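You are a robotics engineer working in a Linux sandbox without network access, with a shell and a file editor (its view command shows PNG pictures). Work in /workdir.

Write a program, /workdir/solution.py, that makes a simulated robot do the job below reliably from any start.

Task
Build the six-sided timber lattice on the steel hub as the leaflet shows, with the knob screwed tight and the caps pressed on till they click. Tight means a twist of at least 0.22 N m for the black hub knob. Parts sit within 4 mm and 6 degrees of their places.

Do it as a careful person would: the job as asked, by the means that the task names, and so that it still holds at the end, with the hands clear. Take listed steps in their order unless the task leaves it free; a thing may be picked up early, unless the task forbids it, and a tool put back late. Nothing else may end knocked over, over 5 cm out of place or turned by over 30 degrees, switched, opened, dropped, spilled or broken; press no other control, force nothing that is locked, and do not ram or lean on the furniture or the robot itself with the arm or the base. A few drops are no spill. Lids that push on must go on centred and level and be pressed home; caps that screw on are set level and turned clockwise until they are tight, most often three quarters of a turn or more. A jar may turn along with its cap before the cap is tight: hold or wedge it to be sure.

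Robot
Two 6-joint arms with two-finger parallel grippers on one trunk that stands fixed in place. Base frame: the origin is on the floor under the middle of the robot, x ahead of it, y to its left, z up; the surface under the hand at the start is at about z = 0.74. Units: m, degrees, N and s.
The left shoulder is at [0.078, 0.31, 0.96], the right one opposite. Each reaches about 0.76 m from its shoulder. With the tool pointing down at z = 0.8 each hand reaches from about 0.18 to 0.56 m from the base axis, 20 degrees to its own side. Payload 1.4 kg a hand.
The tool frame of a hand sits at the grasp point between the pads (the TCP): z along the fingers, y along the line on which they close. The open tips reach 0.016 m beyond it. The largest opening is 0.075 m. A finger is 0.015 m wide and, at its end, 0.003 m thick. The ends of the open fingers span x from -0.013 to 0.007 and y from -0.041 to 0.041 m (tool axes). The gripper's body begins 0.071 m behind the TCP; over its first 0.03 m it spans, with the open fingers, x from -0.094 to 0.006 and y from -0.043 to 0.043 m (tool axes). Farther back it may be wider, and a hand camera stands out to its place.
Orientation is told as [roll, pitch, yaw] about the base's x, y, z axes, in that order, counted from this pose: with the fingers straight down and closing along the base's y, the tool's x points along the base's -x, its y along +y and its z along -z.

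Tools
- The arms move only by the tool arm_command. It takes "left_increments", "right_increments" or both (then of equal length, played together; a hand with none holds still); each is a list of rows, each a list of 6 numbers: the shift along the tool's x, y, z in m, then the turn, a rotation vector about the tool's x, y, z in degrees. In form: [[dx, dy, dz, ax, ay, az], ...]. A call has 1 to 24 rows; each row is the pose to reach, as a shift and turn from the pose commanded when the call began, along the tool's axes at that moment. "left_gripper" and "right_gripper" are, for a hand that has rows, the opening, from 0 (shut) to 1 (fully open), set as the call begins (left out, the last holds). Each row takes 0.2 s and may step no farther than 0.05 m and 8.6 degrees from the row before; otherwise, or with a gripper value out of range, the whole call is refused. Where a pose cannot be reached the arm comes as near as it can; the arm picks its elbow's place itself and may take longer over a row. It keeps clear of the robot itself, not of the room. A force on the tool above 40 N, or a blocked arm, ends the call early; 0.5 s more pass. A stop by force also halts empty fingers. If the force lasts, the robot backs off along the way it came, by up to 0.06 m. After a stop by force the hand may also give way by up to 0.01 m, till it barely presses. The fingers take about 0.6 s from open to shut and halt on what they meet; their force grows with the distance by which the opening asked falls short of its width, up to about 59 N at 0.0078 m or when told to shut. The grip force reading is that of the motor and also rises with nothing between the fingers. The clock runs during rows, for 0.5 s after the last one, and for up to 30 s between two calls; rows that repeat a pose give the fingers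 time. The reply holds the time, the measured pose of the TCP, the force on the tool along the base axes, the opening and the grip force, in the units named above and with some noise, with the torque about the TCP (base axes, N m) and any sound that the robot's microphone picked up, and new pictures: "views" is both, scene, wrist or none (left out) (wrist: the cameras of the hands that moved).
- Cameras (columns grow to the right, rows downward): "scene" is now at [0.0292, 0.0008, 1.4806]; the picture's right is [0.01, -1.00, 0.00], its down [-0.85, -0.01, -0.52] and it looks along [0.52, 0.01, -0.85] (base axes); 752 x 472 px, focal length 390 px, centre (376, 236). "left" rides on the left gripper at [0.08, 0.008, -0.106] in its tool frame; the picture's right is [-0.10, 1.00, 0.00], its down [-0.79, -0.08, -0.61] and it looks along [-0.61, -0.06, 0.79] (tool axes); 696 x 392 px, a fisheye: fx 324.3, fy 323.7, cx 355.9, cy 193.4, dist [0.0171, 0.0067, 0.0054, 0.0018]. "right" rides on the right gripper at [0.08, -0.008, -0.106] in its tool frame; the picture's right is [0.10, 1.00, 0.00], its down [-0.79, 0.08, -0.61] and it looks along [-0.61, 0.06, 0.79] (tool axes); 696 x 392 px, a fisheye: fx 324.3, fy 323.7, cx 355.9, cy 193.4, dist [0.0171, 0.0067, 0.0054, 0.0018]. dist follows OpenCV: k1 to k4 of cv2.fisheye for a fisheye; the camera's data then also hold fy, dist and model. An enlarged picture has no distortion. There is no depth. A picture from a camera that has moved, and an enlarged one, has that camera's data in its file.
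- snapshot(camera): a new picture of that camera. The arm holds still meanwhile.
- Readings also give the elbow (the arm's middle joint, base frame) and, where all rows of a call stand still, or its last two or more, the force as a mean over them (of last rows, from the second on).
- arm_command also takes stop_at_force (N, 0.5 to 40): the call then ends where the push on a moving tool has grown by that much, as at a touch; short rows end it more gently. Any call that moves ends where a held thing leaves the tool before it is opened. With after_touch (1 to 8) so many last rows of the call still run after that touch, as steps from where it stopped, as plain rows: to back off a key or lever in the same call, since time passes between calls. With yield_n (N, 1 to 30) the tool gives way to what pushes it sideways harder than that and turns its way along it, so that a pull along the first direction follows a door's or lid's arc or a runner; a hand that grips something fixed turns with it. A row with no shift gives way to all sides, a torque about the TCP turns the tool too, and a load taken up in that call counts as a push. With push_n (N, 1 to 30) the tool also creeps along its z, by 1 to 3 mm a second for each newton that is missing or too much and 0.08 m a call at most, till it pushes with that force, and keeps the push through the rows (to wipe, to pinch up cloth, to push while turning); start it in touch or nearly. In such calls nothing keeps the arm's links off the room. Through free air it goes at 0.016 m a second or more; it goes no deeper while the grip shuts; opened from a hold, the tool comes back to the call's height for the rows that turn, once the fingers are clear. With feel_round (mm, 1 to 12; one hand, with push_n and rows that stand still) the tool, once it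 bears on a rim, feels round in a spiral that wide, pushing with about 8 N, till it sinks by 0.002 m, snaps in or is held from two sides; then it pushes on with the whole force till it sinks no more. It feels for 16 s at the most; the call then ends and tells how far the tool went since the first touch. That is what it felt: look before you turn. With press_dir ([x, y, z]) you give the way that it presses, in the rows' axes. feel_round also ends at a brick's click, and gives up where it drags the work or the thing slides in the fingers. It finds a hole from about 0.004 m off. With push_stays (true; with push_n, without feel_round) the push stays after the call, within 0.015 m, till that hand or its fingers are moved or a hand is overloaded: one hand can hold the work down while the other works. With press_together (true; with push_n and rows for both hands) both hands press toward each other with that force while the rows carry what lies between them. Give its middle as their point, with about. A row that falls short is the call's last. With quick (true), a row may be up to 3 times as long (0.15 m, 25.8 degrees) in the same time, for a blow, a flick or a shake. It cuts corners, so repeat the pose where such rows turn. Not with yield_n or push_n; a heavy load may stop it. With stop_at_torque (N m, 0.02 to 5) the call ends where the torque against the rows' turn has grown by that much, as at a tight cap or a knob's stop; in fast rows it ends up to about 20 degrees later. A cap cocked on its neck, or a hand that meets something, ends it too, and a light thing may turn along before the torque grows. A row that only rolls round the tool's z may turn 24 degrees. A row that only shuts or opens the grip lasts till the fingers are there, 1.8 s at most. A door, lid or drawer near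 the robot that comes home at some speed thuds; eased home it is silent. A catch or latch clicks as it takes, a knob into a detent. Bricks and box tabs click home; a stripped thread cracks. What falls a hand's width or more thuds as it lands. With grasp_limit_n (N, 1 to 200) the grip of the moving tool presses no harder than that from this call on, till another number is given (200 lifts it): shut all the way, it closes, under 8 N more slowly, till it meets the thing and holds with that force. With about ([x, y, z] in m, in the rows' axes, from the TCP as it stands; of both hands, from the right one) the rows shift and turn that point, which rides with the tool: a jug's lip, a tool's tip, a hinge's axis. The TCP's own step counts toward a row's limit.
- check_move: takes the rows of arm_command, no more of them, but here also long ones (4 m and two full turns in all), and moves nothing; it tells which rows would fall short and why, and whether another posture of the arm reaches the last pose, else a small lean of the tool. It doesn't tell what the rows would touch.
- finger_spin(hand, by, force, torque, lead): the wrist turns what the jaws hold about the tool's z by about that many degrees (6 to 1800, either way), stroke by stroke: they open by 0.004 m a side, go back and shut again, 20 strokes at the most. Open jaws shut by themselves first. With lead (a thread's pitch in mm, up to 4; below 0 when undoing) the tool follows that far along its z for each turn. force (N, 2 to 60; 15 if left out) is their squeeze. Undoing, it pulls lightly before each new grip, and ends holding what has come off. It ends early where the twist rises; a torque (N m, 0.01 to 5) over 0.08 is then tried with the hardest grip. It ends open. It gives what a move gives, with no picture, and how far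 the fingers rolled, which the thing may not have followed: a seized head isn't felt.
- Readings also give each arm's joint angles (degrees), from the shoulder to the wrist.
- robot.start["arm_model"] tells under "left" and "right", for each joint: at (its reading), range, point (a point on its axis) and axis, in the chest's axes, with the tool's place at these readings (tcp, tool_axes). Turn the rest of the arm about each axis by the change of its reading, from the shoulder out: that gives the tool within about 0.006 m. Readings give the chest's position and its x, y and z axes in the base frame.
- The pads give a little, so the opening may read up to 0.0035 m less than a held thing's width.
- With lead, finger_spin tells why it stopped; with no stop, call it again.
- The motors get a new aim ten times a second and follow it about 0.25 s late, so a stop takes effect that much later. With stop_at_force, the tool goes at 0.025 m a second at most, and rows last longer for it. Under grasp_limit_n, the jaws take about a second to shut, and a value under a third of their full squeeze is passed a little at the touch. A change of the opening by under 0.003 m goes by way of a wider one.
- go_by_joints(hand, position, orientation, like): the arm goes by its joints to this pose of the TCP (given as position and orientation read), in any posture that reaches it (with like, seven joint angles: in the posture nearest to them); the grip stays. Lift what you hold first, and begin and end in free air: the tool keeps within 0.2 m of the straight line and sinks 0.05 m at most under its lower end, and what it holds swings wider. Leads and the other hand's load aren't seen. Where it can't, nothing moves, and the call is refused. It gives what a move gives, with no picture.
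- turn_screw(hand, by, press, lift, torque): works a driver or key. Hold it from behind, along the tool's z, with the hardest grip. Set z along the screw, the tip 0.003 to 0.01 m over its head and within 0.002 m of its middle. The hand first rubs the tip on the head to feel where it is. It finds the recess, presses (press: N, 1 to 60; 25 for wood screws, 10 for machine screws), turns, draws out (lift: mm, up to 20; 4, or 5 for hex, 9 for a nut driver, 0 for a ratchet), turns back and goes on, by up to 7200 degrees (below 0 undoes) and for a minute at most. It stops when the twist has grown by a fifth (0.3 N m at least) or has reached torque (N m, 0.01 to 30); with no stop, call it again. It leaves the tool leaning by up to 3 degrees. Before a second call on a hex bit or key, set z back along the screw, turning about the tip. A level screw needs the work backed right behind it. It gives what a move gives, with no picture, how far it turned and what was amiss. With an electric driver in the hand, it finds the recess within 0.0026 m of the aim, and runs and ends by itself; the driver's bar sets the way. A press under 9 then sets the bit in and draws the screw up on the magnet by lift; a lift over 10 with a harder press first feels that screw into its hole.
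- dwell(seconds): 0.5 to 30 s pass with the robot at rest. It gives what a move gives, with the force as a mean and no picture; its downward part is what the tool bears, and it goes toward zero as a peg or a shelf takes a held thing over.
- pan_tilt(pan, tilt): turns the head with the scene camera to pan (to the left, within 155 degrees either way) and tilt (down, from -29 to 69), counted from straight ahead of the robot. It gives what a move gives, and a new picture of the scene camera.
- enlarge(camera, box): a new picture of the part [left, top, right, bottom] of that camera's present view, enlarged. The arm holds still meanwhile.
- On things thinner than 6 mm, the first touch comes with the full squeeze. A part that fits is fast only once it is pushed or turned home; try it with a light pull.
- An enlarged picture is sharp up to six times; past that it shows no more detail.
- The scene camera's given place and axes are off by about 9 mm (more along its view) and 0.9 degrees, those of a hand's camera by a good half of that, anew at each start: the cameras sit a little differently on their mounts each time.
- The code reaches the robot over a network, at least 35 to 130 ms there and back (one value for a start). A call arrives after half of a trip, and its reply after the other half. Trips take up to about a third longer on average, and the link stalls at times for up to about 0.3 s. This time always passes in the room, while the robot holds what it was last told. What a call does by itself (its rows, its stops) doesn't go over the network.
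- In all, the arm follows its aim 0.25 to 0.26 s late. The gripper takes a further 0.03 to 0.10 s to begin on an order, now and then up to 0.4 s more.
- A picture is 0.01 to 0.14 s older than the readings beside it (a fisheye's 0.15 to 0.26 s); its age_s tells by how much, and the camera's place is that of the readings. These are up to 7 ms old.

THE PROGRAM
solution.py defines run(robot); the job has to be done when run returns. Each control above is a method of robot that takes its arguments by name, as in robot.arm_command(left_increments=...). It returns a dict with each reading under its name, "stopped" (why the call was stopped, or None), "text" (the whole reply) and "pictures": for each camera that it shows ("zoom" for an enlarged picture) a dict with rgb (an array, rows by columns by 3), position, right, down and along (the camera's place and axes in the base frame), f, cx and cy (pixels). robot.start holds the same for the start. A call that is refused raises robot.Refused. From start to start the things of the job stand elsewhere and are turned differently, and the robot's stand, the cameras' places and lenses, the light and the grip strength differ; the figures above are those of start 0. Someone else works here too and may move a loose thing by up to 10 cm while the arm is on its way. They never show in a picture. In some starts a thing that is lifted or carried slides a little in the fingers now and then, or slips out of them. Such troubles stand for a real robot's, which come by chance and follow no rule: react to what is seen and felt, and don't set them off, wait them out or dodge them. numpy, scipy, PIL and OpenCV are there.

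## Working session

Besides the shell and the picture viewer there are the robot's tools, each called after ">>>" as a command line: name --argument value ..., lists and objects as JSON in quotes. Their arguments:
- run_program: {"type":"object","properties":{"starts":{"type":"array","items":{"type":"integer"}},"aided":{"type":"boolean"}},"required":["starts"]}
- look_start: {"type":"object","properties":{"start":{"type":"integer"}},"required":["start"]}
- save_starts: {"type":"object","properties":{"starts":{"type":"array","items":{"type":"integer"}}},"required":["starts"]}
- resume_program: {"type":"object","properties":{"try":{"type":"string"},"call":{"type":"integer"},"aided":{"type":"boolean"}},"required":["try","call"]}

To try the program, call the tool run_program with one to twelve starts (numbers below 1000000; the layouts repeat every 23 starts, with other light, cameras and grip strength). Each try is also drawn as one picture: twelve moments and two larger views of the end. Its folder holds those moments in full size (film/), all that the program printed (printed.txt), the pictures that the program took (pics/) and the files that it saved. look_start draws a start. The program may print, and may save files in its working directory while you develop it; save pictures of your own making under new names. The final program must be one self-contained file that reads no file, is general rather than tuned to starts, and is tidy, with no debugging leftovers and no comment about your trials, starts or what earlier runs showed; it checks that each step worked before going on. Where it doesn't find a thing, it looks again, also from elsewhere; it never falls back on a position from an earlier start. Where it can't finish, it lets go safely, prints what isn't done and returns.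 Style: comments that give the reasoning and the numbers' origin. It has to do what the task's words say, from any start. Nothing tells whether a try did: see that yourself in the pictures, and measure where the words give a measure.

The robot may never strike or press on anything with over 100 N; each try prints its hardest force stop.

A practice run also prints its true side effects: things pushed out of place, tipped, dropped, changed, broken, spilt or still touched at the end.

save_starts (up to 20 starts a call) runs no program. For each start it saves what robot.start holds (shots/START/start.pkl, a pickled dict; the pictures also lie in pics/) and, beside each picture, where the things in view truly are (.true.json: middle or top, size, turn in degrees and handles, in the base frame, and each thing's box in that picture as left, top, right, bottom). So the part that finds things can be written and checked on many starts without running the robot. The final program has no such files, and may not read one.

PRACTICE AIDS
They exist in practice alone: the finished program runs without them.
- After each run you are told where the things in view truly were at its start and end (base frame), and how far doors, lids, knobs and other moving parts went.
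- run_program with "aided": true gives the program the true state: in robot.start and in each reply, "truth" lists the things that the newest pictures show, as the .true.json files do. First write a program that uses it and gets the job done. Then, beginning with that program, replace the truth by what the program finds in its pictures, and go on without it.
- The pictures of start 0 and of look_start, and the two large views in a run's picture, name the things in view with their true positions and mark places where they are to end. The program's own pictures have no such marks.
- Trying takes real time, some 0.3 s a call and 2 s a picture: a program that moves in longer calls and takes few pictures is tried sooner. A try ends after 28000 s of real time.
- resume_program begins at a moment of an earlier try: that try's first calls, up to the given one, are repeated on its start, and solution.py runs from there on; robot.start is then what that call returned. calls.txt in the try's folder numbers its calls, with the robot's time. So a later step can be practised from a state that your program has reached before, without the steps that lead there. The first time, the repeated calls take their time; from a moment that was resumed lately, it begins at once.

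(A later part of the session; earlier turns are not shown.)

View /workdir/runs/003_start0/film.png

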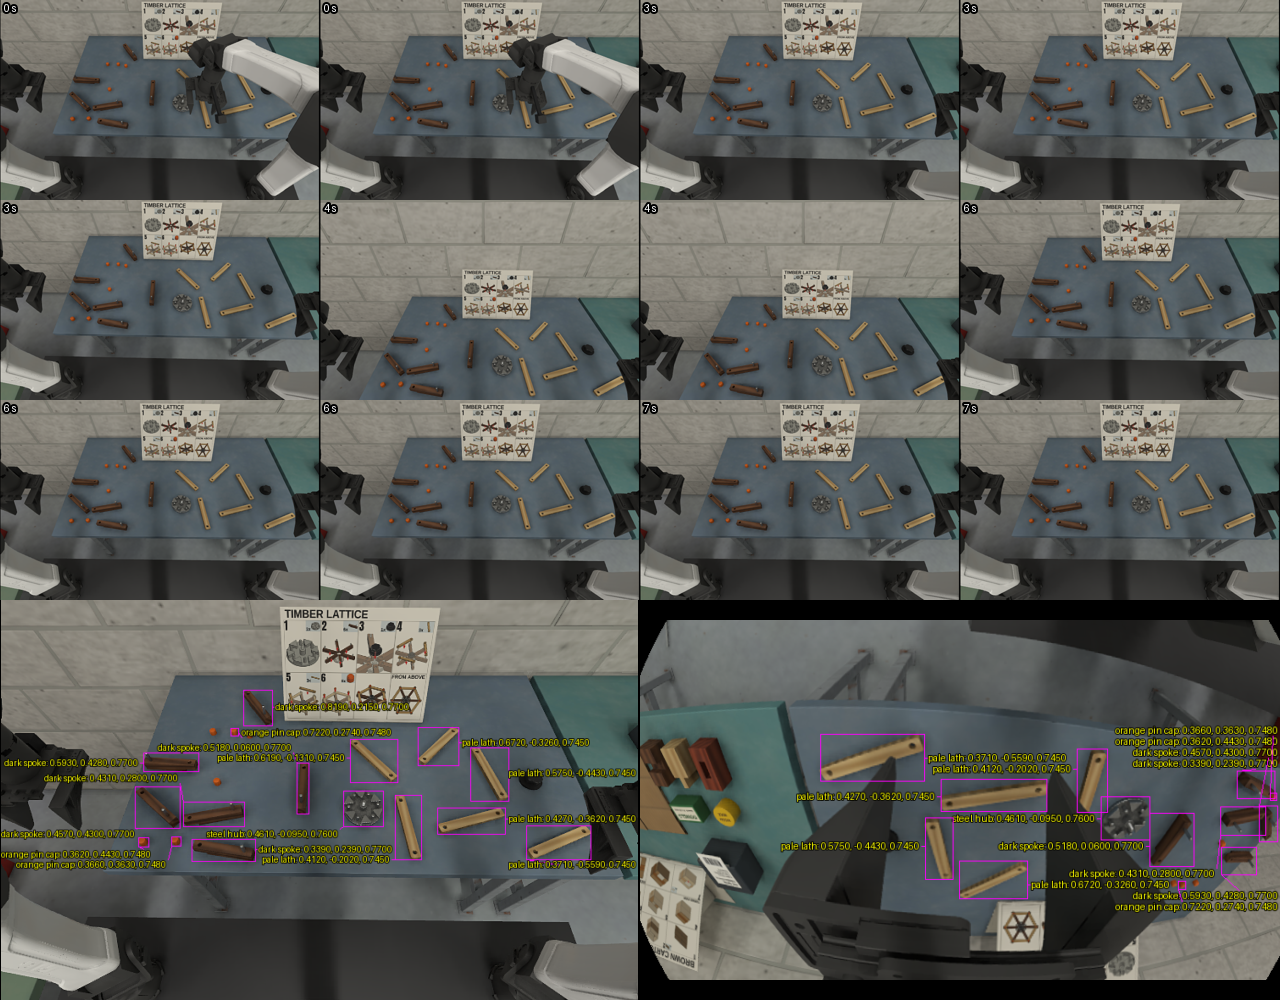

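View /workdir/runs/003_start0/pics/003_zoom.png

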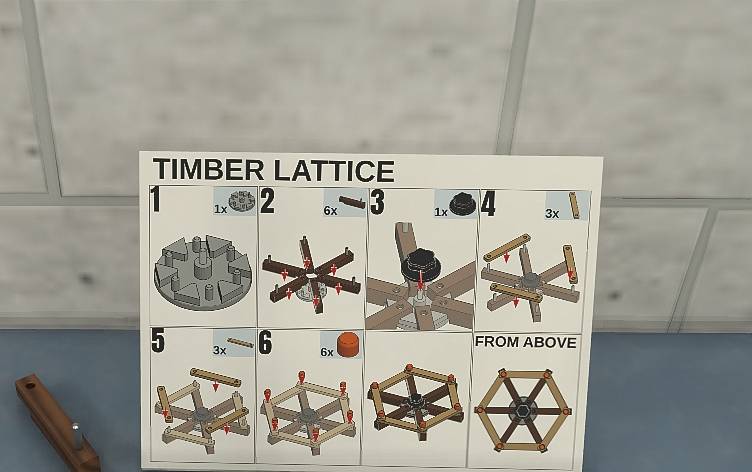

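View /workdir/runs/003_start0/pics/006_zoom.png

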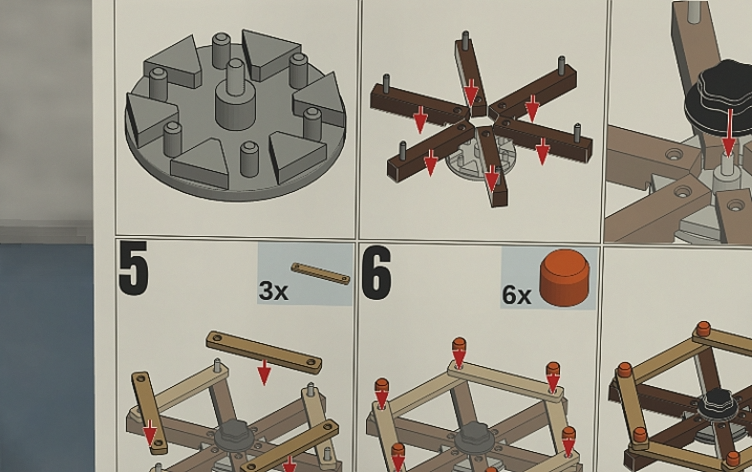

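View /workdir/runs/003_start0/pics/007_zoom.png

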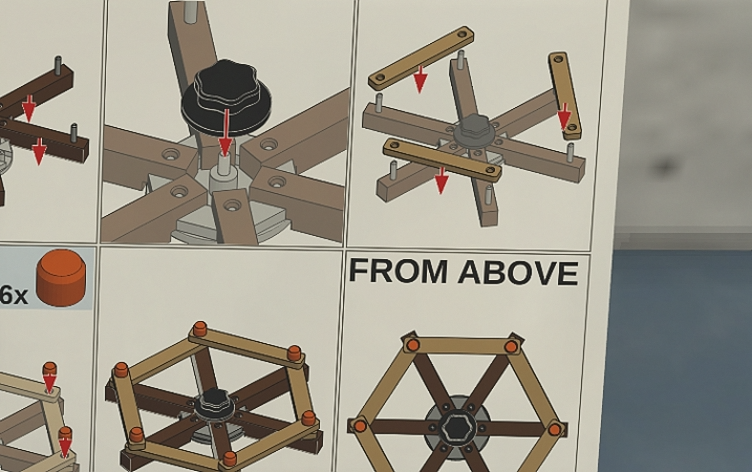

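View /workdir/runs/003_start0/pics/009_zoom.png

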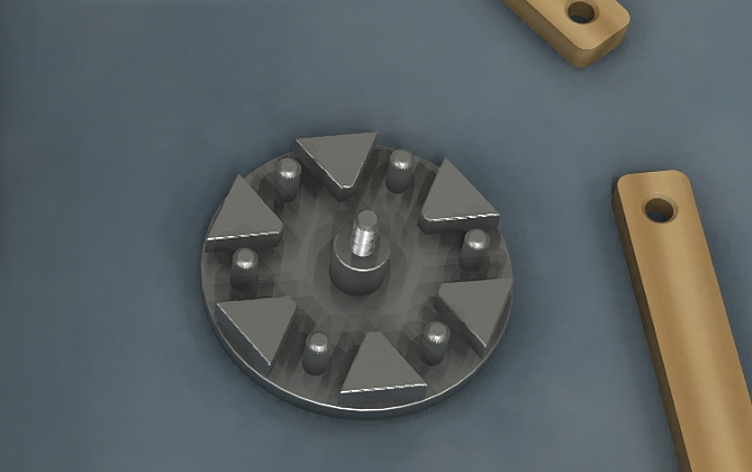

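View /workdir/runs/003_start0/pics/013_zoom.png

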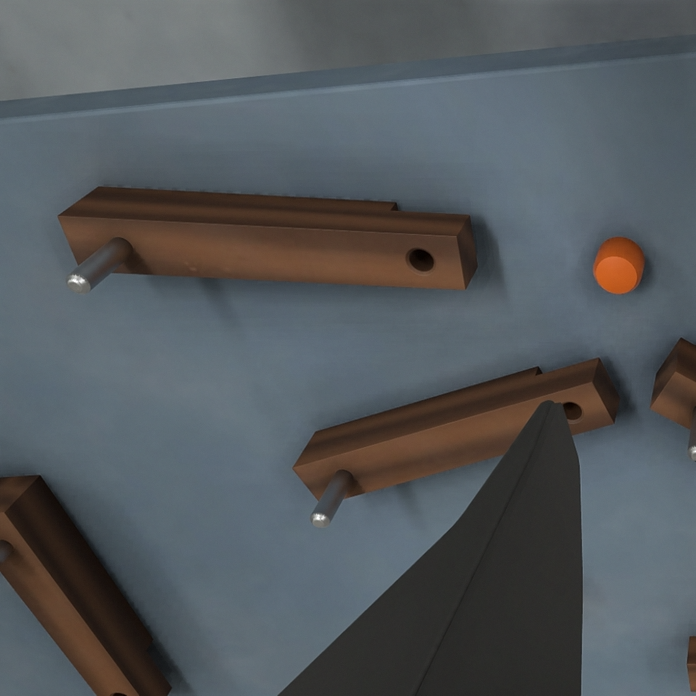

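```bash
cd /workdir; cat > /tmp/a.py <<'EOF'
import json,glob,pickle,numpy as np
from PIL import Image
for s in range(12):
    st=pickle.load(open(f'shots/{s}/start.pkl','rb'))
    print('---',s,st['left_position'],st['right_position'],st['head pan, tilt'],st['chest position'],st['pictures']['scene']['f'],st['pictures']['left']['f'],st['pictures']['left']['cx'])
    seen=set()
    for c in ['scene','left','right']:
        for t in json.load(open(f'shots/{s}/pics/000_{c}.true.json'))['things']:
            k=(t['name'],tuple(t['centre']))
            if k in seen: continue
            seen.add(k)
            if s<3 or t['name'] not in('dark spoke','pale lath','orange pin cap') or len([1 for q in seen if q[0]==t['name']])==1: print('  ',{a:b for a,b in t.items() if a!='box'})
ims=[Image.fromarray(pickle.load(open(f'shots/{s}/start.pkl','rb'))['pictures']['scene']['rgb']) for s in range(12)]
for k in range(2):
    W=Image.new('RGB',(752*2,472*3))
    for i in range(6): W.paste(ims[k*6+i],((i%2)*752,(i//2)*472))
    W.save(f'/tmp/m{k}.png')
EOF
python3 /tmp/a.py
```

```text
--- 0 [0.2759, 0.4425, 1.0114] [0.3052, -0.1332, 0.9581] [0.6, 58.4] [0.0, -0.0001, 0.9599] 390.3 324.3 355.9
   {'name': 'steel hub', 'centre': [0.461, -0.095, 0.76], 'size': [0.1, 0.1, 0.041], 'yaw': -84.0, 'tilt': 0, 'foot_top_z': [0.74, 0.781]}
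   {'name': 'dark spoke', 'centre': [0.339, 0.239, 0.77], 'size': [0.142, 0.022, 0.06], 'yaw': -99.0, 'tilt': 0, 'foot_top_z': [0.74, 0.799]}
   {'name': 'dark spoke', 'centre': [0.431, 0.28, 0.77], 'size': [0.142, 0.022, 0.06], 'yaw': -78.0, 'tilt': 0, 'foot_top_z': [0.74, 0.799]}
   {'name': 'dark spoke', 'centre': [0.593, 0.428, 0.77], 'size': [0.142, 0.022, 0.06], 'yaw': 87.0, 'tilt': 0, 'foot_top_z': [0.74, 0.799]}
   {'name': 'dark spoke', 'centre': [0.518, 0.06, 0.77], 'size': [0.142, 0.022, 0.06], 'yaw': 179.0, 'tilt': 0, 'foot_top_z': [0.74, 0.799]}
   {'name': 'dark spoke', 'centre': [0.819, 0.215, 0.77], 'size': [0.142, 0.022, 0.06], 'yaw': -145.0, 'tilt': 0, 'foot_top_z': [0.74, 0.799]}
   {'name': 'dark spoke', 'centre': [0.457, 0.43, 0.77], 'size': [0.142, 0.022, 0.06], 'yaw': -129.0, 'tilt': 0, 'foot_top_z': [0.74, 0.799]}
   {'name': 'pale lath', 'centre': [0.427, -0.362, 0.745], 'size': [0.173, 0.024, 0.011], 'yaw': -74.0, 'tilt': 0, 'foot_top_z': [0.74, 0.751]}
   {'name': 'pale lath', 'centre': [0.672, -0.326, 0.745], 'size': [0.173, 0.024, 0.011], 'yaw': -44.0, 'tilt': 0, 'foot_top_z': [0.74, 0.751]}
   {'name': 'pale lath', 'centre': [0.371, -0.559, 0.745], 'size': [0.173, 0.024, 0.011], 'yaw': 112.0, 'tilt': 0, 'foot_top_z': [0.74, 0.751]}
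   {'name': 'pale lath', 'centre': [0.575, -0.443, 0.745], 'size': [0.173, 0.024, 0.011], 'yaw': -168.0, 'tilt': 0, 'foot_top_z': [0.74, 0.751]}
   {'name': 'pale lath', 'centre': [0.412, -0.202, 0.745], 'size': [0.173, 0.024, 0.011], 'yaw': -174.0, 'tilt': 0, 'foot_top_z': [0.74, 0.751]}
   {'name': 'pale lath', 'centre': [0.619, -0.131, 0.745], 'size': [0.173, 0.024, 0.011], 'yaw': 39.0, 'tilt': 0, 'foot_top_z': [0.74, 0.751]}
   {'name': 'orange pin cap', 'centre': [0.362, 0.443, 0.748], 'size': [0.019, 0.019, 0.016], 'yaw': -111.0, 'tilt': 0, 'foot_top_z': [0.74, 0.756]}
   {'name': 'orange pin cap', 'centre': [0.366, 0.363, 0.748], 'size': [0.019, 0.019, 0.016], 'yaw': -169.0, 'tilt': 0, 'foot_top_z': [0.74, 0.756]}
   {'name': 'orange pin cap', 'centre': [0.722, 0.274, 0.748], 'size': [0.019, 0.019, 0.016], 'yaw': -153.0, 'tilt': 0, 'foot_top_z': [0.74, 0.756]}
--- 1 [0.2761, 0.5744, 0.9591] [0.3198, -0.0975, 0.9579] [12.6, 62.3] [-0.0002, 0.0001, 0.96] 365.7 324.3 355.9
   {'name': 'steel hub', 'centre': [0.37, 0.112, 0.76], 'size': [0.1, 0.1, 0.041], 'yaw': 160.0, 'tilt': 0, 'foot_top_z': [0.74, 0.781]}
   {'name': 'dark spoke', 'centre': [0.385, 0.256, 0.77], 'size': [0.142, 0.022, 0.06], 'yaw': -11.0, 'tilt': 0, 'foot_top_z': [0.74, 0.799]}
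   {'name': 'dark spoke', 'centre': [0.325, 0.432, 0.77], 'size': [0.142, 0.022, 0.06], 'yaw': 86.0, 'tilt': 0, 'foot_top_z': [0.74, 0.799]}
   {'name': 'dark spoke', 'centre': [0.708, 0.408, 0.77], 'size': [0.142, 0.022, 0.06], 'yaw': 179.0, 'tilt': 0, 'foot_top_z': [0.74, 0.799]}
   {'name': 'dark spoke', 'centre': [0.405, 0.368, 0.77], 'size': [0.142, 0.022, 0.06], 'yaw': -117.0, 'tilt': 0, 'foot_top_z': [0.74, 0.799]}
   {'name': 'dark spoke', 'centre': [0.547, 0.32, 0.77], 'size': [0.142, 0.022, 0.06], 'yaw': 17.0, 'tilt': 0, 'foot_top_z': [0.74, 0.799]}
   {'name': 'dark spoke', 'centre': [0.595, 0.507, 0.77], 'size': [0.142, 0.022, 0.06], 'yaw': 70.0, 'tilt': 0, 'foot_top_z': [0.74, 0.799]}
   {'name': 'pale lath', 'centre': [0.552, 0.0, 0.745], 'size': [0.173, 0.024, 0.011], 'yaw': 176.0, 'tilt': 0, 'foot_top_z': [0.74, 0.751]}
   {'name': 'pale lath', 'centre': [0.275, -0.127, 0.745], 'size': [0.173, 0.024, 0.011], 'yaw': -97.0, 'tilt': 0, 'foot_top_z': [0.74, 0.751]}
   {'name': 'pale lath', 'centre': [0.359, -0.079, 0.745], 'size': [0.173, 0.024, 0.011], 'yaw': -96.0, 'tilt': 0, 'foot_top_z': [0.74, 0.751]}
   {'name': 'pale lath', 'centre': [0.421, -0.167, 0.745], 'size': [0.173, 0.024, 0.011], 'yaw': -93.0, 'tilt': 0, 'foot_top_z': [0.74, 0.751]}
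   {'name': 'pale lath', 'centre': [0.562, -0.165, 0.745], 'size': [0.173, 0.024, 0.011], 'yaw': -138.0, 'tilt': 0, 'foot_top_z': [0.74, 0.751]}
   {'name': 'pale lath', 'centre': [0.58, -0.325, 0.745], 'size': [0.173, 0.024, 0.011], 'yaw': 172.0, 'tilt': 0, 'foot_top_z': [0.74, 0.751]}
   {'name': 'orange pin cap', 'centre': [0.277, 0.594, 0.748], 'size': [0.019, 0.019, 0.016], 'yaw': -1.0, 'tilt': 0, 'foot_top_z': [0.74, 0.756]}
   {'name': 'orange pin cap', 'centre': [0.23, 0.353, 0.748], 'size': [0.019, 0.019, 0.016], 'yaw': 93.0, 'tilt': 0, 'foot_top_z': [0.74, 0.756]}
   {'name': 'orange pin cap', 'centre': [0.33, 0.583, 0.748], 'size': [0.019, 0.019, 0.016], 'yaw': 102.0, 'tilt': 0, 'foot_top_z': [0.74, 0.756]}
--- 2 [0.3035, 0.1318, 0.9586] [0.3081, -0.1273, 0.9584] [-1.1, 60.1] [0.0002, 0.0001, 0.9601] 329.8 324.3 355.9
   {'name': 'steel hub', 'centre': [0.511, 0.044, 0.76], 'size': [0.1, 0.1, 0.041], 'yaw': -1.0, 'tilt': 0, 'foot_top_z': [0.74, 0.781]}
   {'name': 'dark spoke', 'centre': [0.365, 0.483, 0.77], 'size': [0.142, 0.022, 0.06], 'yaw': 39.0, 'tilt': 0, 'foot_top_z': [0.74, 0.799]}
   {'name': 'dark spoke', 'centre': [0.255, 0.065, 0.77], 'size': [0.142, 0.022, 0.06], 'yaw': 66.0, 'tilt': 0, 'foot_top_z': [0.74, 0.799]}
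   {'name': 'dark spoke', 'centre': [0.519, 0.47, 0.77], 'size': [0.142, 0.022, 0.06], 'yaw': 56.0, 'tilt': 0, 'foot_top_z': [0.74, 0.799]}
   {'name': 'dark spoke', 'centre': [0.753, 0.257, 0.77], 'size': [0.142, 0.022, 0.06], 'yaw': 106.0, 'tilt': 0, 'foot_top_z': [0.74, 0.799]}
   {'name': 'dark spoke', 'centre': [0.41, 0.289, 0.77], 'size': [0.142, 0.022, 0.06], 'yaw': -47.0, 'tilt': 0, 'foot_top_z': [0.74, 0.799]}
   {'name': 'dark spoke', 'centre': [0.288, 0.258, 0.77], 'size': [0.142, 0.022, 0.06], 'yaw': 77.0, 'tilt': 0, 'foot_top_z': [0.74, 0.799]}
   {'name': 'pale lath', 'centre': [0.269, -0.312, 0.745], 'size': [0.173, 0.024, 0.011], 'yaw': -98.0, 'tilt': 0, 'foot_top_z': [0.74, 0.751]}
   {'name': 'pale lath', 'centre': [0.363, -0.162, 0.745], 'size': [0.173, 0.024, 0.011], 'yaw': 116.0, 'tilt': 0, 'foot_top_z': [0.74, 0.751]}
   {'name': 'pale lath', 'centre': [0.509, -0.178, 0.745], 'size': [0.173, 0.024, 0.011], 'yaw': -99.0, 'tilt': 0, 'foot_top_z': [0.74, 0.751]}
   {'name': 'pale lath', 'centre': [0.236, -0.112, 0.745], 'size': [0.173, 0.024, 0.011], 'yaw': -90.0, 'tilt': 0, 'foot_top_z': [0.74, 0.751]}
   {'name': 'pale lath', 'centre': [0.563, -0.395, 0.745], 'size': [0.173, 0.024, 0.011], 'yaw': 30.0, 'tilt': 0, 'foot_top_z': [0.74, 0.751]}
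   {'name': 'pale lath', 'centre': [0.426, -0.358, 0.745], 'size': [0.173, 0.024, 0.011], 'yaw': -103.0, 'tilt': 0, 'foot_top_z': [0.74, 0.751]}
   {'name': 'orange pin cap', 'centre': [0.23, 0.225, 0.748], 'size': [0.019, 0.019, 0.016], 'yaw': -50.0, 'tilt': 0, 'foot_top_z': [0.74, 0.756]}
   {'name': 'orange pin cap', 'centre': [0.23, 0.164, 0.748], 'size': [0.019, 0.019, 0.016], 'yaw': -88.0, 'tilt': 0, 'foot_top_z': [0.74, 0.756]}
   {'name': 'orange pin cap', 'centre': [0.55, 0.264, 0.748], 'size': [0.019, 0.019, 0.016], 'yaw': 103.0, 'tilt': 0, 'foot_top_z': [0.74, 0.756]}
--- 3 [0.3185, 0.2317, 0.994] [0.2701, -0.0334, 0.9919] [8.5, 61.9] [-0.0001, -0.0001, 0.96] 308.5 324.3 355.9
   {'name': 'steel hub', 'centre': [0.433, 0.226, 0.76], 'size': [0.1, 0.1, 0.041], 'yaw': -9.0, 'tilt': 0, 'foot_top_z': [0.74, 0.781]}
   {'name': 'dark spoke', 'centre': [0.25, 0.382, 0.77], 'size': [0.142, 0.022, 0.06], 'yaw': -78.0, 'tilt': 0, 'foot_top_z': [0.74, 0.799]}
   {'name': 'pale lath', 'centre': [0.424, -0.022, 0.745], 'size': [0.173, 0.024, 0.011], 'yaw': 98.0, 'tilt': 0, 'foot_top_z': [0.74, 0.751]}
   {'name': 'orange pin cap', 'centre': [0.334, 0.305, 0.748], 'size': [0.019, 0.019, 0.016], 'yaw': 164.0, 'tilt': 0, 'foot_top_z': [0.74, 0.756]}
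--- 4 [0.3529, 0.1763, 0.958] [0.3495, -0.1771, 0.9581] [10.7, 48.5] [-0.0003, -0.0, 0.9602] 351.3 324.3 355.9
   {'name': 'steel hub', 'centre': [0.511, 0.047, 0.76], 'size': [0.1, 0.1, 0.041], 'yaw': -18.0, 'tilt': 0, 'foot_top_z': [0.74, 0.781]}
   {'name': 'dark spoke', 'centre': [0.476, 0.547, 0.77], 'size': [0.142, 0.022, 0.06], 'yaw': -65.0, 'tilt': 0, 'foot_top_z': [0.74, 0.799]}
   {'name': 'pale lath', 'centre': [0.368, -0.025, 0.745], 'size': [0.173, 0.024, 0.011], 'yaw': 96.0, 'tilt': 0, 'foot_top_z': [0.74, 0.751]}
   {'name': 'orange pin cap', 'centre': [0.557, 0.346, 0.748], 'size': [0.019, 0.019, 0.016], 'yaw': 35.0, 'tilt': 0, 'foot_top_z': [0.74, 0.756]}
--- 5 [0.2181, 0.6104, 0.9575] [0.272, -0.0079, 0.9577] [6.2, 54.3] [0.0001, 0.0001, 0.96] 281.2 324.3 355.9
   {'name': 'steel hub', 'centre': [0.267, 0.1, 0.76], 'size': [0.1, 0.1, 0.041], 'yaw': -39.0, 'tilt': 0, 'foot_top_z': [0.74, 0.781]}
   {'name': 'dark spoke', 'centre': [0.288, 0.416, 0.77], 'size': [0.142, 0.022, 0.06], 'yaw': -83.0, 'tilt': 0, 'foot_top_z': [0.74, 0.799]}
   {'name': 'pale lath', 'centre': [0.389, -0.286, 0.745], 'size': [0.173, 0.024, 0.011], 'yaw': 8.0, 'tilt': 0, 'foot_top_z': [0.74, 0.751]}
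   {'name': 'orange pin cap', 'centre': [0.312, 0.558, 0.748], 'size': [0.019, 0.019, 0.016], 'yaw': -138.0, 'tilt': 0, 'foot_top_z': [0.74, 0.756]}
--- 6 [0.3553, 0.3177, 0.9571] [0.2725, -0.0082, 0.9565] [15.7, 68.8] [0.0001, 0.0, 0.96] 306.6 324.3 355.9
   {'name': 'steel hub', 'centre': [0.415, 0.12, 0.76], 'size': [0.1, 0.1, 0.041], 'yaw': -90.0, 'tilt': 0, 'foot_top_z': [0.74, 0.781]}
   {'name': 'dark spoke', 'centre': [0.308, 0.382, 0.77], 'size': [0.142, 0.022, 0.06], 'yaw': 115.0, 'tilt': 0, 'foot_top_z': [0.74, 0.799]}
   {'name': 'pale lath', 'centre': [0.235, -0.151, 0.745], 'size': [0.173, 0.024, 0.011], 'yaw': -87.0, 'tilt': 0, 'foot_top_z': [0.74, 0.751]}
   {'name': 'orange pin cap', 'centre': [0.235, 0.247, 0.748], 'size': [0.019, 0.019, 0.016], 'yaw': -142.0, 'tilt': 0, 'foot_top_z': [0.74, 0.756]}
--- 7 [0.1937, 0.524, 1.0288] [0.3053, -0.3815, 0.9563] [12.4, 57.7] [-0.0001, 0.0001, 0.9601] 321.4 324.3 355.9
   {'name': 'steel hub', 'centre': [0.455, 0.138, 0.76], 'size': [0.1, 0.1, 0.041], 'yaw': 96.0, 'tilt': 0, 'foot_top_z': [0.74, 0.781]}
   {'name': 'dark spoke', 'centre': [0.326, 0.309, 0.77], 'size': [0.142, 0.022, 0.06], 'yaw': -127.0, 'tilt': 0, 'foot_top_z': [0.74, 0.799]}
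   {'name': 'pale lath', 'centre': [0.357, -0.083, 0.745], 'size': [0.173, 0.024, 0.011], 'yaw': 102.0, 'tilt': 0, 'foot_top_z': [0.74, 0.751]}
   {'name': 'orange pin cap', 'centre': [0.408, 0.659, 0.748], 'size': [0.019, 0.019, 0.016], 'yaw': 117.0, 'tilt': 0, 'foot_top_z': [0.74, 0.756]}
--- 8 [0.2786, 0.4362, 0.9932] [0.2914, -0.1616, 1.0261] [-10.9, 60.4] [-0.0, 0.0001, 0.9599] 348.4 324.3 355.9
   {'name': 'steel hub', 'centre': [0.453, 0.02, 0.76], 'size': [0.1, 0.1, 0.041], 'yaw': -126.0, 'tilt': 0, 'foot_top_z': [0.74, 0.781]}
   {'name': 'dark spoke', 'centre': [0.317, 0.045, 0.77], 'size': [0.142, 0.022, 0.06], 'yaw': 75.0, 'tilt': 0, 'foot_top_z': [0.74, 0.799]}
   {'name': 'pale lath', 'centre': [0.501, -0.395, 0.745], 'size': [0.173, 0.024, 0.011], 'yaw': -22.0, 'tilt': 0, 'foot_top_z': [0.74, 0.751]}
   {'name': 'orange pin cap', 'centre': [0.441, 0.361, 0.748], 'size': [0.019, 0.019, 0.016], 'yaw': -35.0, 'tilt': 0, 'foot_top_z': [0.74, 0.756]}
--- 9 [0.2879, 0.427, 0.9569] [0.3167, -0.2351, 0.9581] [-11.6, 63.8] [-0.0002, 0.0, 0.9601] 372.7 324.3 355.9
   {'name': 'steel hub', 'centre': [0.446, -0.272, 0.76], 'size': [0.1, 0.1, 0.041], 'yaw': -99.0, 'tilt': 0, 'foot_top_z': [0.74, 0.781]}
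   {'name': 'dark spoke', 'centre': [0.285, 0.202, 0.77], 'size': [0.142, 0.022, 0.06], 'yaw': 101.0, 'tilt': 0, 'foot_top_z': [0.74, 0.799]}
   {'name': 'pale lath', 'centre': [0.548, -0.459, 0.745], 'size': [0.173, 0.024, 0.011], 'yaw': -85.0, 'tilt': 0, 'foot_top_z': [0.74, 0.751]}
   {'name': 'orange pin cap', 'centre': [0.529, 0.08, 0.748], 'size': [0.019, 0.019, 0.016], 'yaw': -94.0, 'tilt': 0, 'foot_top_z': [0.74, 0.756]}
--- 10 [0.2607, 0.4654, 0.9577] [0.3165, -0.1023, 0.958] [1.6, 61.9] [-0.0001, 0.0001, 0.9601] 324.0 324.3 355.9
   {'name': 'steel hub', 'centre': [0.517, 0.082, 0.76], 'size': [0.1, 0.1, 0.041], 'yaw': 87.0, 'tilt': 0, 'foot_top_z': [0.74, 0.781]}
   {'name': 'dark spoke', 'centre': [0.291, 0.262, 0.77], 'size': [0.142, 0.022, 0.06], 'yaw': -85.0, 'tilt': 0, 'foot_top_z': [0.74, 0.799]}
   {'name': 'pale lath', 'centre': [0.389, -0.047, 0.745], 'size': [0.173, 0.024, 0.011], 'yaw': 71.0, 'tilt': 0, 'foot_top_z': [0.74, 0.751]}
   {'name': 'orange pin cap', 'centre': [0.371, 0.155, 0.748], 'size': [0.019, 0.019, 0.016], 'yaw': -110.0, 'tilt': 0, 'foot_top_z': [0.74, 0.756]}
--- 11 [0.3127, 0.538, 0.958] [0.3139, -0.1145, 0.958] [2.2, 57.6] [-0.0, 0.0, 0.96] 335.0 324.3 355.9
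   {'name': 'steel hub', 'centre': [0.561, -0.091, 0.76], 'size': [0.1, 0.1, 0.041], 'yaw': -166.0, 'tilt': 0, 'foot_top_z': [0.74, 0.781]}
   {'name': 'dark spoke', 'centre': [0.233, 0.186, 0.77], 'size': [0.142, 0.022, 0.06], 'yaw': 106.0, 'tilt': 0, 'foot_top_z': [0.74, 0.799]}
   {'name': 'pale lath', 'centre': [0.304, -0.334, 0.745], 'size': [0.173, 0.024, 0.011], 'yaw': 124.0, 'tilt': 0, 'foot_top_z': [0.74, 0.751]}
   {'name': 'orange pin cap', 'centre': [0.429, 0.462, 0.748], 'size': [0.019, 0.019, 0.016], 'yaw': -122.0, 'tilt': 0, 'foot_top_z': [0.74, 0.756]}
```

View /tmp/m0.png

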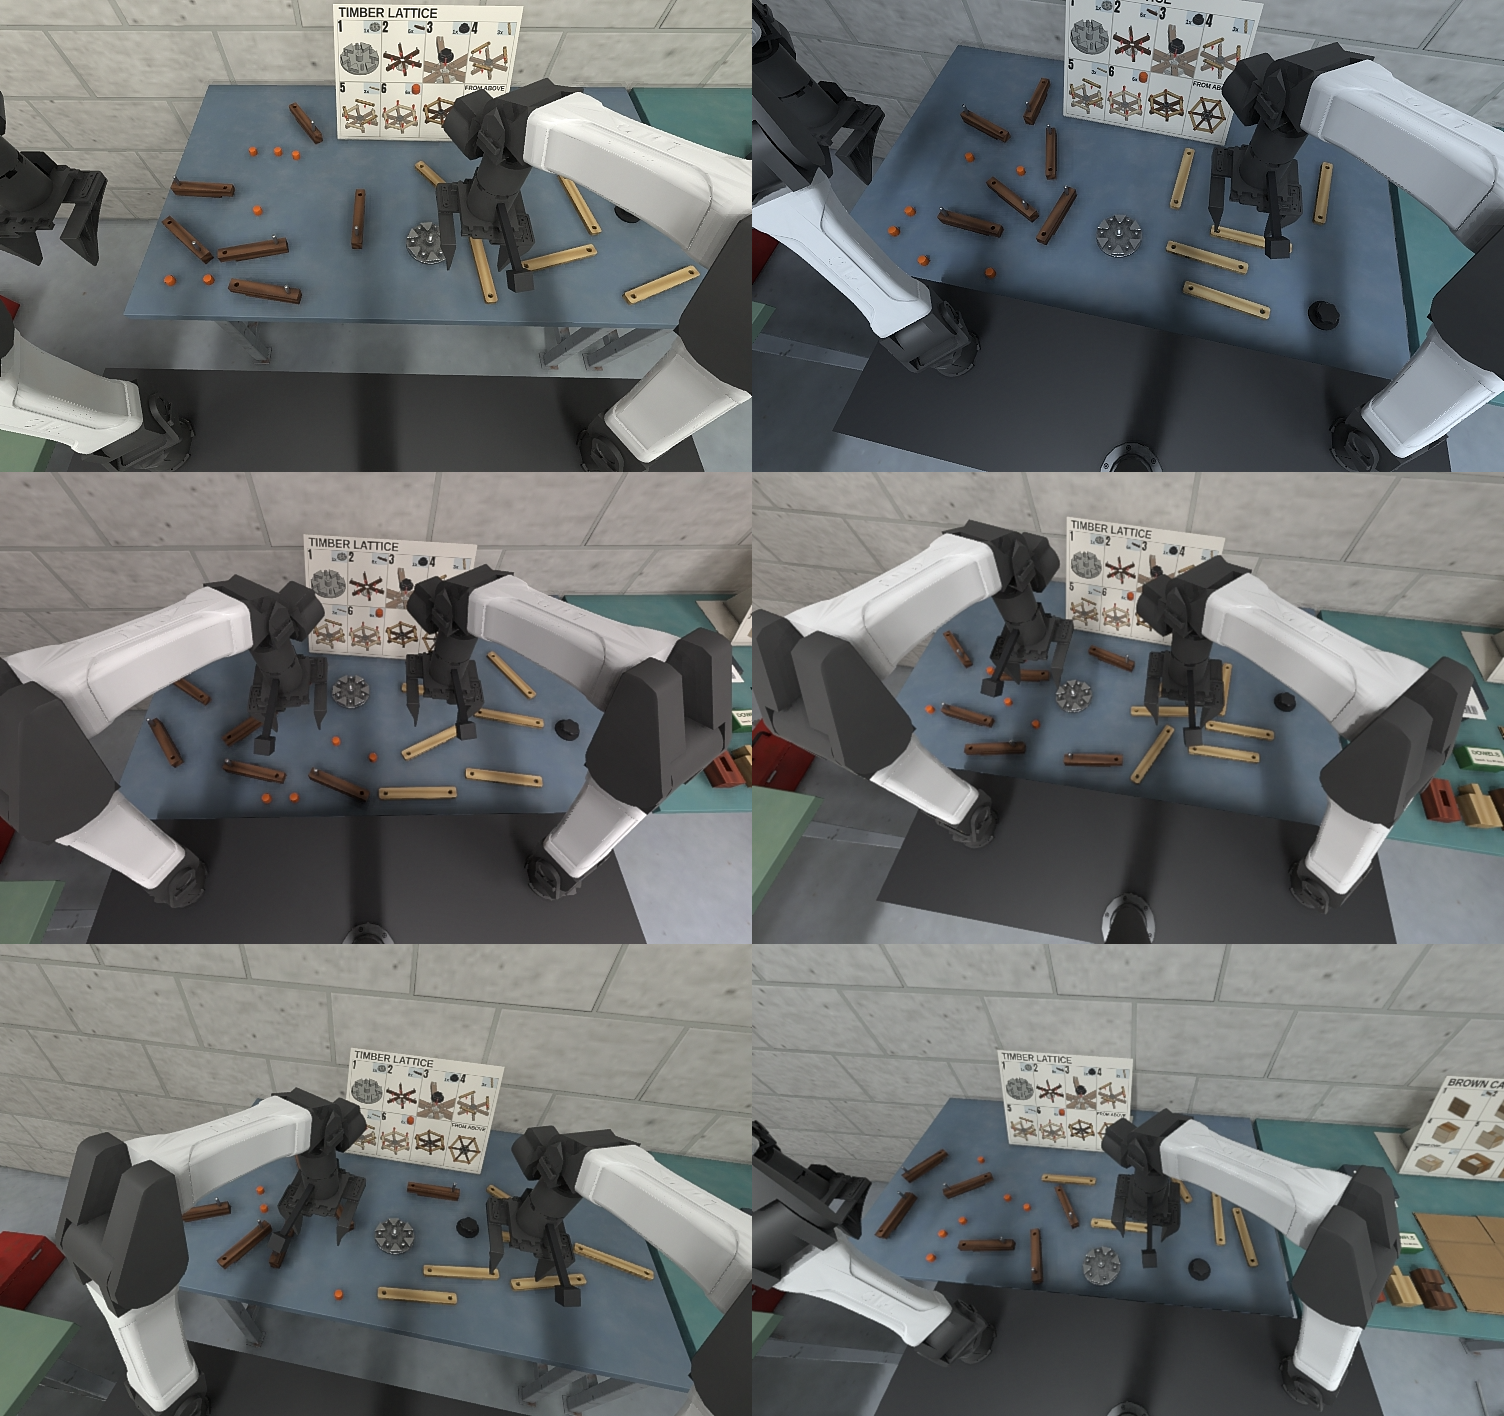

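View /tmp/m1.png

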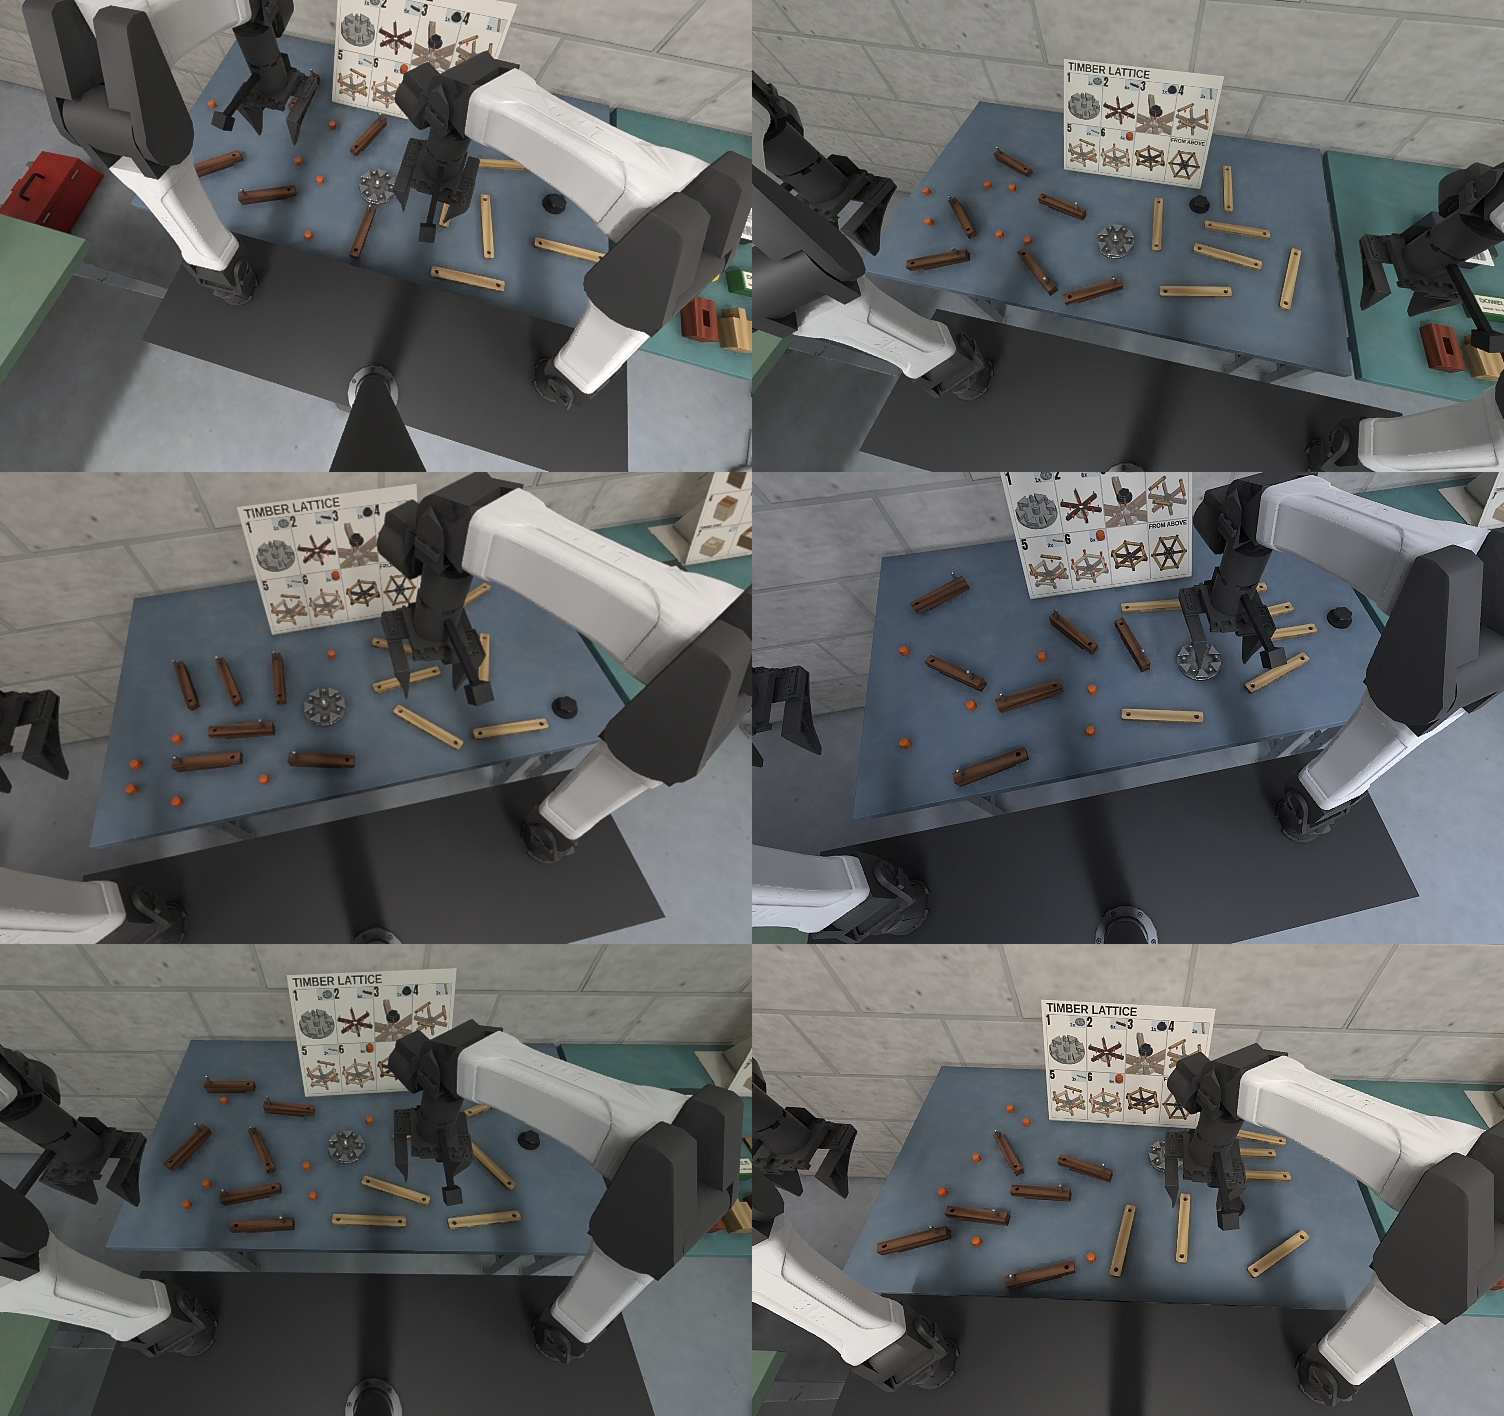

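```bash
cd /workdir; cat > /tmp/a.py <<'EOF'
import json,glob,pickle,numpy as np
from scipy.spatial.transform import Rotation as Ro
np.set_printoptions(precision=4,suppress=True,linewidth=150)
for s in range(12):
    seen={}
    for c in ['scene','left','right']:
        for t in json.load(open(f'shots/{s}/pics/000_{c}.true.json'))['things']:
            seen[(t['name'],tuple(t['centre']))]=t
    hub=[np.array(k[1][:2]) for k in seen if 'hub' in k[0]][0]
    print('---',s,'hub',hub,'dL %.2f dR %.2f'%(np.hypot(*(hub-[.06,.3])),np.hypot(*(hub-[.06,-.3]))))
    for n,sh in(('spoke',.3),('lath',-.3),('cap',.3),('knob',-.3)):
        print('   ',n,' '.join('%.2f(%.2f)'%(np.hypot(k[1][0]-.06,k[1][1]-sh),np.hypot(*(hub-k[1][:2]))) for k in seen if n in k[0]))
# zero-configuration geometry
for s in (0,1,5):
  st=pickle.load(open(f'shots/{s}/start.pkl','rb'))
  for h in('left','right'):
    m=st['arm_model'][h]
    P=np.array(m['point']);A=np.array(m['axis']);tcp=np.array(m['tcp']);T=np.array(m['tool_axes']).T
    for j in range(6,-1,-1):
        if j==2: continue
        R=Ro.from_rotvec(-A[j]/np.linalg.norm(A[j])*np.radians(m['at'][j]-(90 if j==5 else 0))).as_matrix()
        P[j+1:]=(P[j+1:]-P[j])@R.T+P[j];A[j+1:]=A[j+1:]@R.T;tcp=R@(tcp-P[j])+P[j];T=R@T
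    print(h);print(np.c_[P,A]);print(tcp);print(T)
EOF
python3 /tmp/a.py
```

```text
--- 0 hub [ 0.461 -0.095] dL 0.56 dR 0.45
    spoke 0.29(0.36) 0.37(0.38) 0.55(0.54) 0.52(0.17) 0.76(0.47) 0.42(0.53)
    lath 0.37(0.27) 0.61(0.31) 0.40(0.47) 0.53(0.37) 0.37(0.12) 0.58(0.16)
    cap 0.33(0.55) 0.31(0.47) 0.66(0.45)
    knob 
--- 1 hub [0.37  0.112] dL 0.36 dR 0.52
    spoke 0.33(0.14) 0.30(0.32) 0.66(0.45) 0.35(0.26) 0.49(0.27) 0.57(0.45)
    lath 0.58(0.21) 0.28(0.26) 0.37(0.19) 0.38(0.28) 0.52(0.34) 0.52(0.48)
    cap 0.37(0.49) 0.18(0.28) 0.39(0.47)
    knob 
--- 2 hub [0.511 0.044] dL 0.52 dR 0.57
    spoke 0.36(0.46) 0.31(0.26) 0.49(0.43) 0.69(0.32) 0.35(0.27) 0.23(0.31)
    lath 0.21(0.43) 0.33(0.25) 0.47(0.22) 0.26(0.32) 0.51(0.44) 0.37(0.41)
    cap 0.19(0.33) 0.22(0.31) 0.49(0.22)
    knob 
--- 3 hub [0.433 0.226] dL 0.38 dR 0.64
    spoke 0.21(0.24) 0.32(0.28) 0.26(0.20) 0.42(0.16) 0.53(0.16) 0.57(0.40)
    lath 0.46(0.25) 0.29(0.42) 0.35(0.45) 0.38(0.27) 0.55(0.29) 0.48(0.42)
    cap 0.27(0.13) 0.52(0.26) 0.46(0.27)
    knob 
--- 4 hub [0.511 0.047] dL 0.52 dR 0.57
    spoke 0.48(0.50) 0.51(0.17) 0.36(0.36) 0.38(0.27) 0.70(0.18) 0.67(0.39)
    lath 0.41(0.16) 0.40(0.37) 0.42(0.18) 0.52(0.52) 0.50(0.34) 0.62(0.35)
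    cap 0.50(0.30) 0.48(0.35) 0.54(0.39)
    knob 
--- 5 hub [0.267 0.1  ] dL 0.29 dR 0.45
    spoke 0.26(0.32) 0.48(0.49) 0.50(0.62) 0.22(0.18) 0.63(0.68) 0.38(0.21)
    lath 0.33(0.40) 0.49(0.13) 0.39(0.36) 0.47(0.19) 0.72(0.30) 0.54(0.36)
    cap 0.36(0.46) 0.31(0.46) 0.37(0.43)
    knob 
--- 6 hub [0.415 0.12 ] dL 0.40 dR 0.55
    spoke 0.26(0.28) 0.29(0.14) 0.61(0.45) 0.39(0.44) 0.51(0.16) 0.61(0.38)
    lath 0.23(0.33) 0.35(0.30) 0.33(0.50) 0.44(0.19) 0.62(0.43) 0.53(0.35)
    cap 0.18(0.22) 0.46(0.29) 0.60(0.56)
    knob 
--- 7 hub [0.455 0.138] dL 0.43 dR 0.59
    spoke 0.27(0.21) 0.36(0.45) 0.28(0.15) 0.46(0.43) 0.63(0.42) 0.47(0.19)
    lath 0.37(0.24) 0.38(0.45) 0.44(0.29) 0.66(0.37) 0.52(0.33) 0.58(0.13)
    cap 0.50(0.52) 0.36(0.23) 0.57(0.43)
    knob 
--- 8 hub [0.453 0.02 ] dL 0.48 dR 0.51
    spoke 0.36(0.14) 0.52(0.35) 0.38(0.19) 0.31(0.28) 0.52(0.14) 0.51(0.25)
    lath 0.45(0.42) 0.26(0.43) 0.31(0.24) 0.44(0.21) 0.53(0.26) 0.67(0.52)
    cap 0.39(0.34) 0.24(0.37) 0.32(0.44)
    knob 
--- 9 hub [ 0.446 -0.272] dL 0.69 dR 0.39
    spoke 0.25(0.50) 0.63(0.16) 0.41(0.39) 0.46(0.55) 0.70(0.66) 0.60(0.30)
    lath 0.51(0.21) 0.58(0.23) 0.30(0.17) 0.46(0.22) 0.35(0.18) 0.57(0.19)
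    cap 0.52(0.36) 0.40(0.30) 0.38(0.51)
    knob 
--- 10 hub [0.517 0.082] dL 0.51 dR 0.60
    spoke 0.23(0.29) 0.31(0.26) 0.48(0.41) 0.67(0.40) 0.44(0.22) 0.58(0.20)
    lath 0.42(0.18) 0.26(0.39) 0.55(0.22) 0.40(0.22) 0.41(0.37) 0.61(0.44)
    cap 0.34(0.16) 0.41(0.12) 0.33(0.41)
    knob 
--- 11 hub [ 0.561 -0.091] dL 0.64 dR 0.54
    spoke 0.21(0.43) 0.38(0.34) 0.31(0.49) 0.30(0.63) 0.48(0.22) 0.48(0.42)
    lath 0.25(0.35) 0.35(0.20) 0.41(0.26) 0.58(0.25) 0.45(0.23) 0.52(0.20)
    cap 0.40(0.57) 0.49(0.50) 0.25(0.51)
    knob 
left
[[ 0.06    0.3    -0.0409  0.      0.     -1.    ]
 [ 0.08    0.3     0.     -0.0001  1.      0.    ]
 [ 0.08    0.3     0.      0.      0.      0.    ]
 [ 0.08    0.3     0.264  -0.0001  1.     -0.    ]
 [ 0.02    0.2999  0.5089 -0.0001  1.     -0.    ]
 [-0.0195  0.3     0.5829 -1.     -0.0001  0.    ]
 [ 0.02    0.3     0.6182  0.     -0.     -1.    ]]
[0.064  0.3    0.7492]
[[ 1.     -0.0001 -0.    ]
 [ 0.0002  1.      0.    ]
 [-0.     -0.0001  1.    ]]
right
[[ 0.06   -0.3    -0.0409  0.      0.      1.    ]
 [ 0.08   -0.3     0.     -0.      1.      0.    ]
 [ 0.08   -0.3     0.      0.      0.      0.    ]
 [ 0.08   -0.3     0.264  -0.      1.      0.    ]
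 [ 0.0199 -0.3     0.509  -0.      1.      0.    ]
 [-0.0196 -0.3     0.583   1.      0.      0.0001]
 [ 0.0199 -0.2999  0.6183 -0.0002  0.0001  1.    ]]
[ 0.0639 -0.2999  0.7493]
[[ 1.     -0.0001 -0.0002]
 [ 0.0001  1.      0.0001]
 [ 0.0002 -0.0001  1.    ]]
left
[[ 0.06    0.3    -0.0409  0.      0.     -1.    ]
 [ 0.08    0.2999  0.     -0.      1.      0.    ]
 [ 0.08    0.2999  0.      0.      0.      0.    ]
 [ 0.08    0.3     0.264  -0.      1.     -0.    ]
 [ 0.02    0.3     0.5089 -0.      1.     -0.    ]
 [-0.0196  0.3     0.5829 -1.     -0.     -0.    ]
 [ 0.0199  0.3001  0.6182  0.      0.     -1.    ]]
[0.0639 0.3    0.7493]
[[ 1.     -0.0001 -0.    ]
 [ 0.0001  1.     -0.    ]
 [ 0.      0.      1.    ]]
right
[[ 0.06   -0.3    -0.0409  0.      0.      1.    ]
 [ 0.08   -0.2999 -0.     -0.      1.      0.    ]
 [ 0.08   -0.2999 -0.      0.      0.      0.    ]
 [ 0.08   -0.3     0.264  -0.      1.      0.    ]
 [ 0.0201 -0.3     0.509  -0.      1.      0.    ]
 [-0.0194 -0.3     0.583   1.      0.      0.    ]
 [ 0.0201 -0.3     0.6183 -0.      0.0001  1.    ]]
[ 0.0641 -0.3     0.7493]
[[ 1.      0.     -0.    ]
 [-0.      1.      0.0001]
 [ 0.      0.      1.    ]]
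left
[[ 0.06    0.3    -0.0409  0.      0.     -1.    ]
 [ 0.08    0.3     0.     -0.      1.      0.    ]
 [ 0.08    0.3     0.      0.      0.      0.    ]
 [ 0.08    0.3     0.264  -0.      1.      0.    ]
 [ 0.0199  0.2999  0.5089 -0.      1.     -0.    ]
 [-0.0195  0.3     0.5829 -1.     -0.     -0.0001]
 [ 0.0199  0.3     0.6182  0.0001 -0.0001 -1.    ]]
[0.0639 0.3    0.7493]
[[ 1.     -0.0001 -0.0001]
 [-0.      1.      0.0001]
 [ 0.     -0.0001  1.    ]]
right
[[ 0.06   -0.3    -0.0409  0.      0.      1.    ]
 [ 0.08   -0.3     0.      0.      1.      0.    ]
 [ 0.08   -0.3     0.      0.      0.      0.    ]
 [ 0.08   -0.3     0.264   0.      1.     -0.    ]
 [ 0.02   -0.2999  0.509   0.      1.     -0.    ]
 [-0.0195 -0.2999  0.583   1.     -0.      0.    ]
 [ 0.02   -0.3     0.6183  0.     -0.0001  1.    ]]
[ 0.064  -0.3     0.7493]
[[ 1.     -0.      0.    ]
 [ 0.      1.     -0.0001]
 [-0.      0.0001  1.    ]]
```

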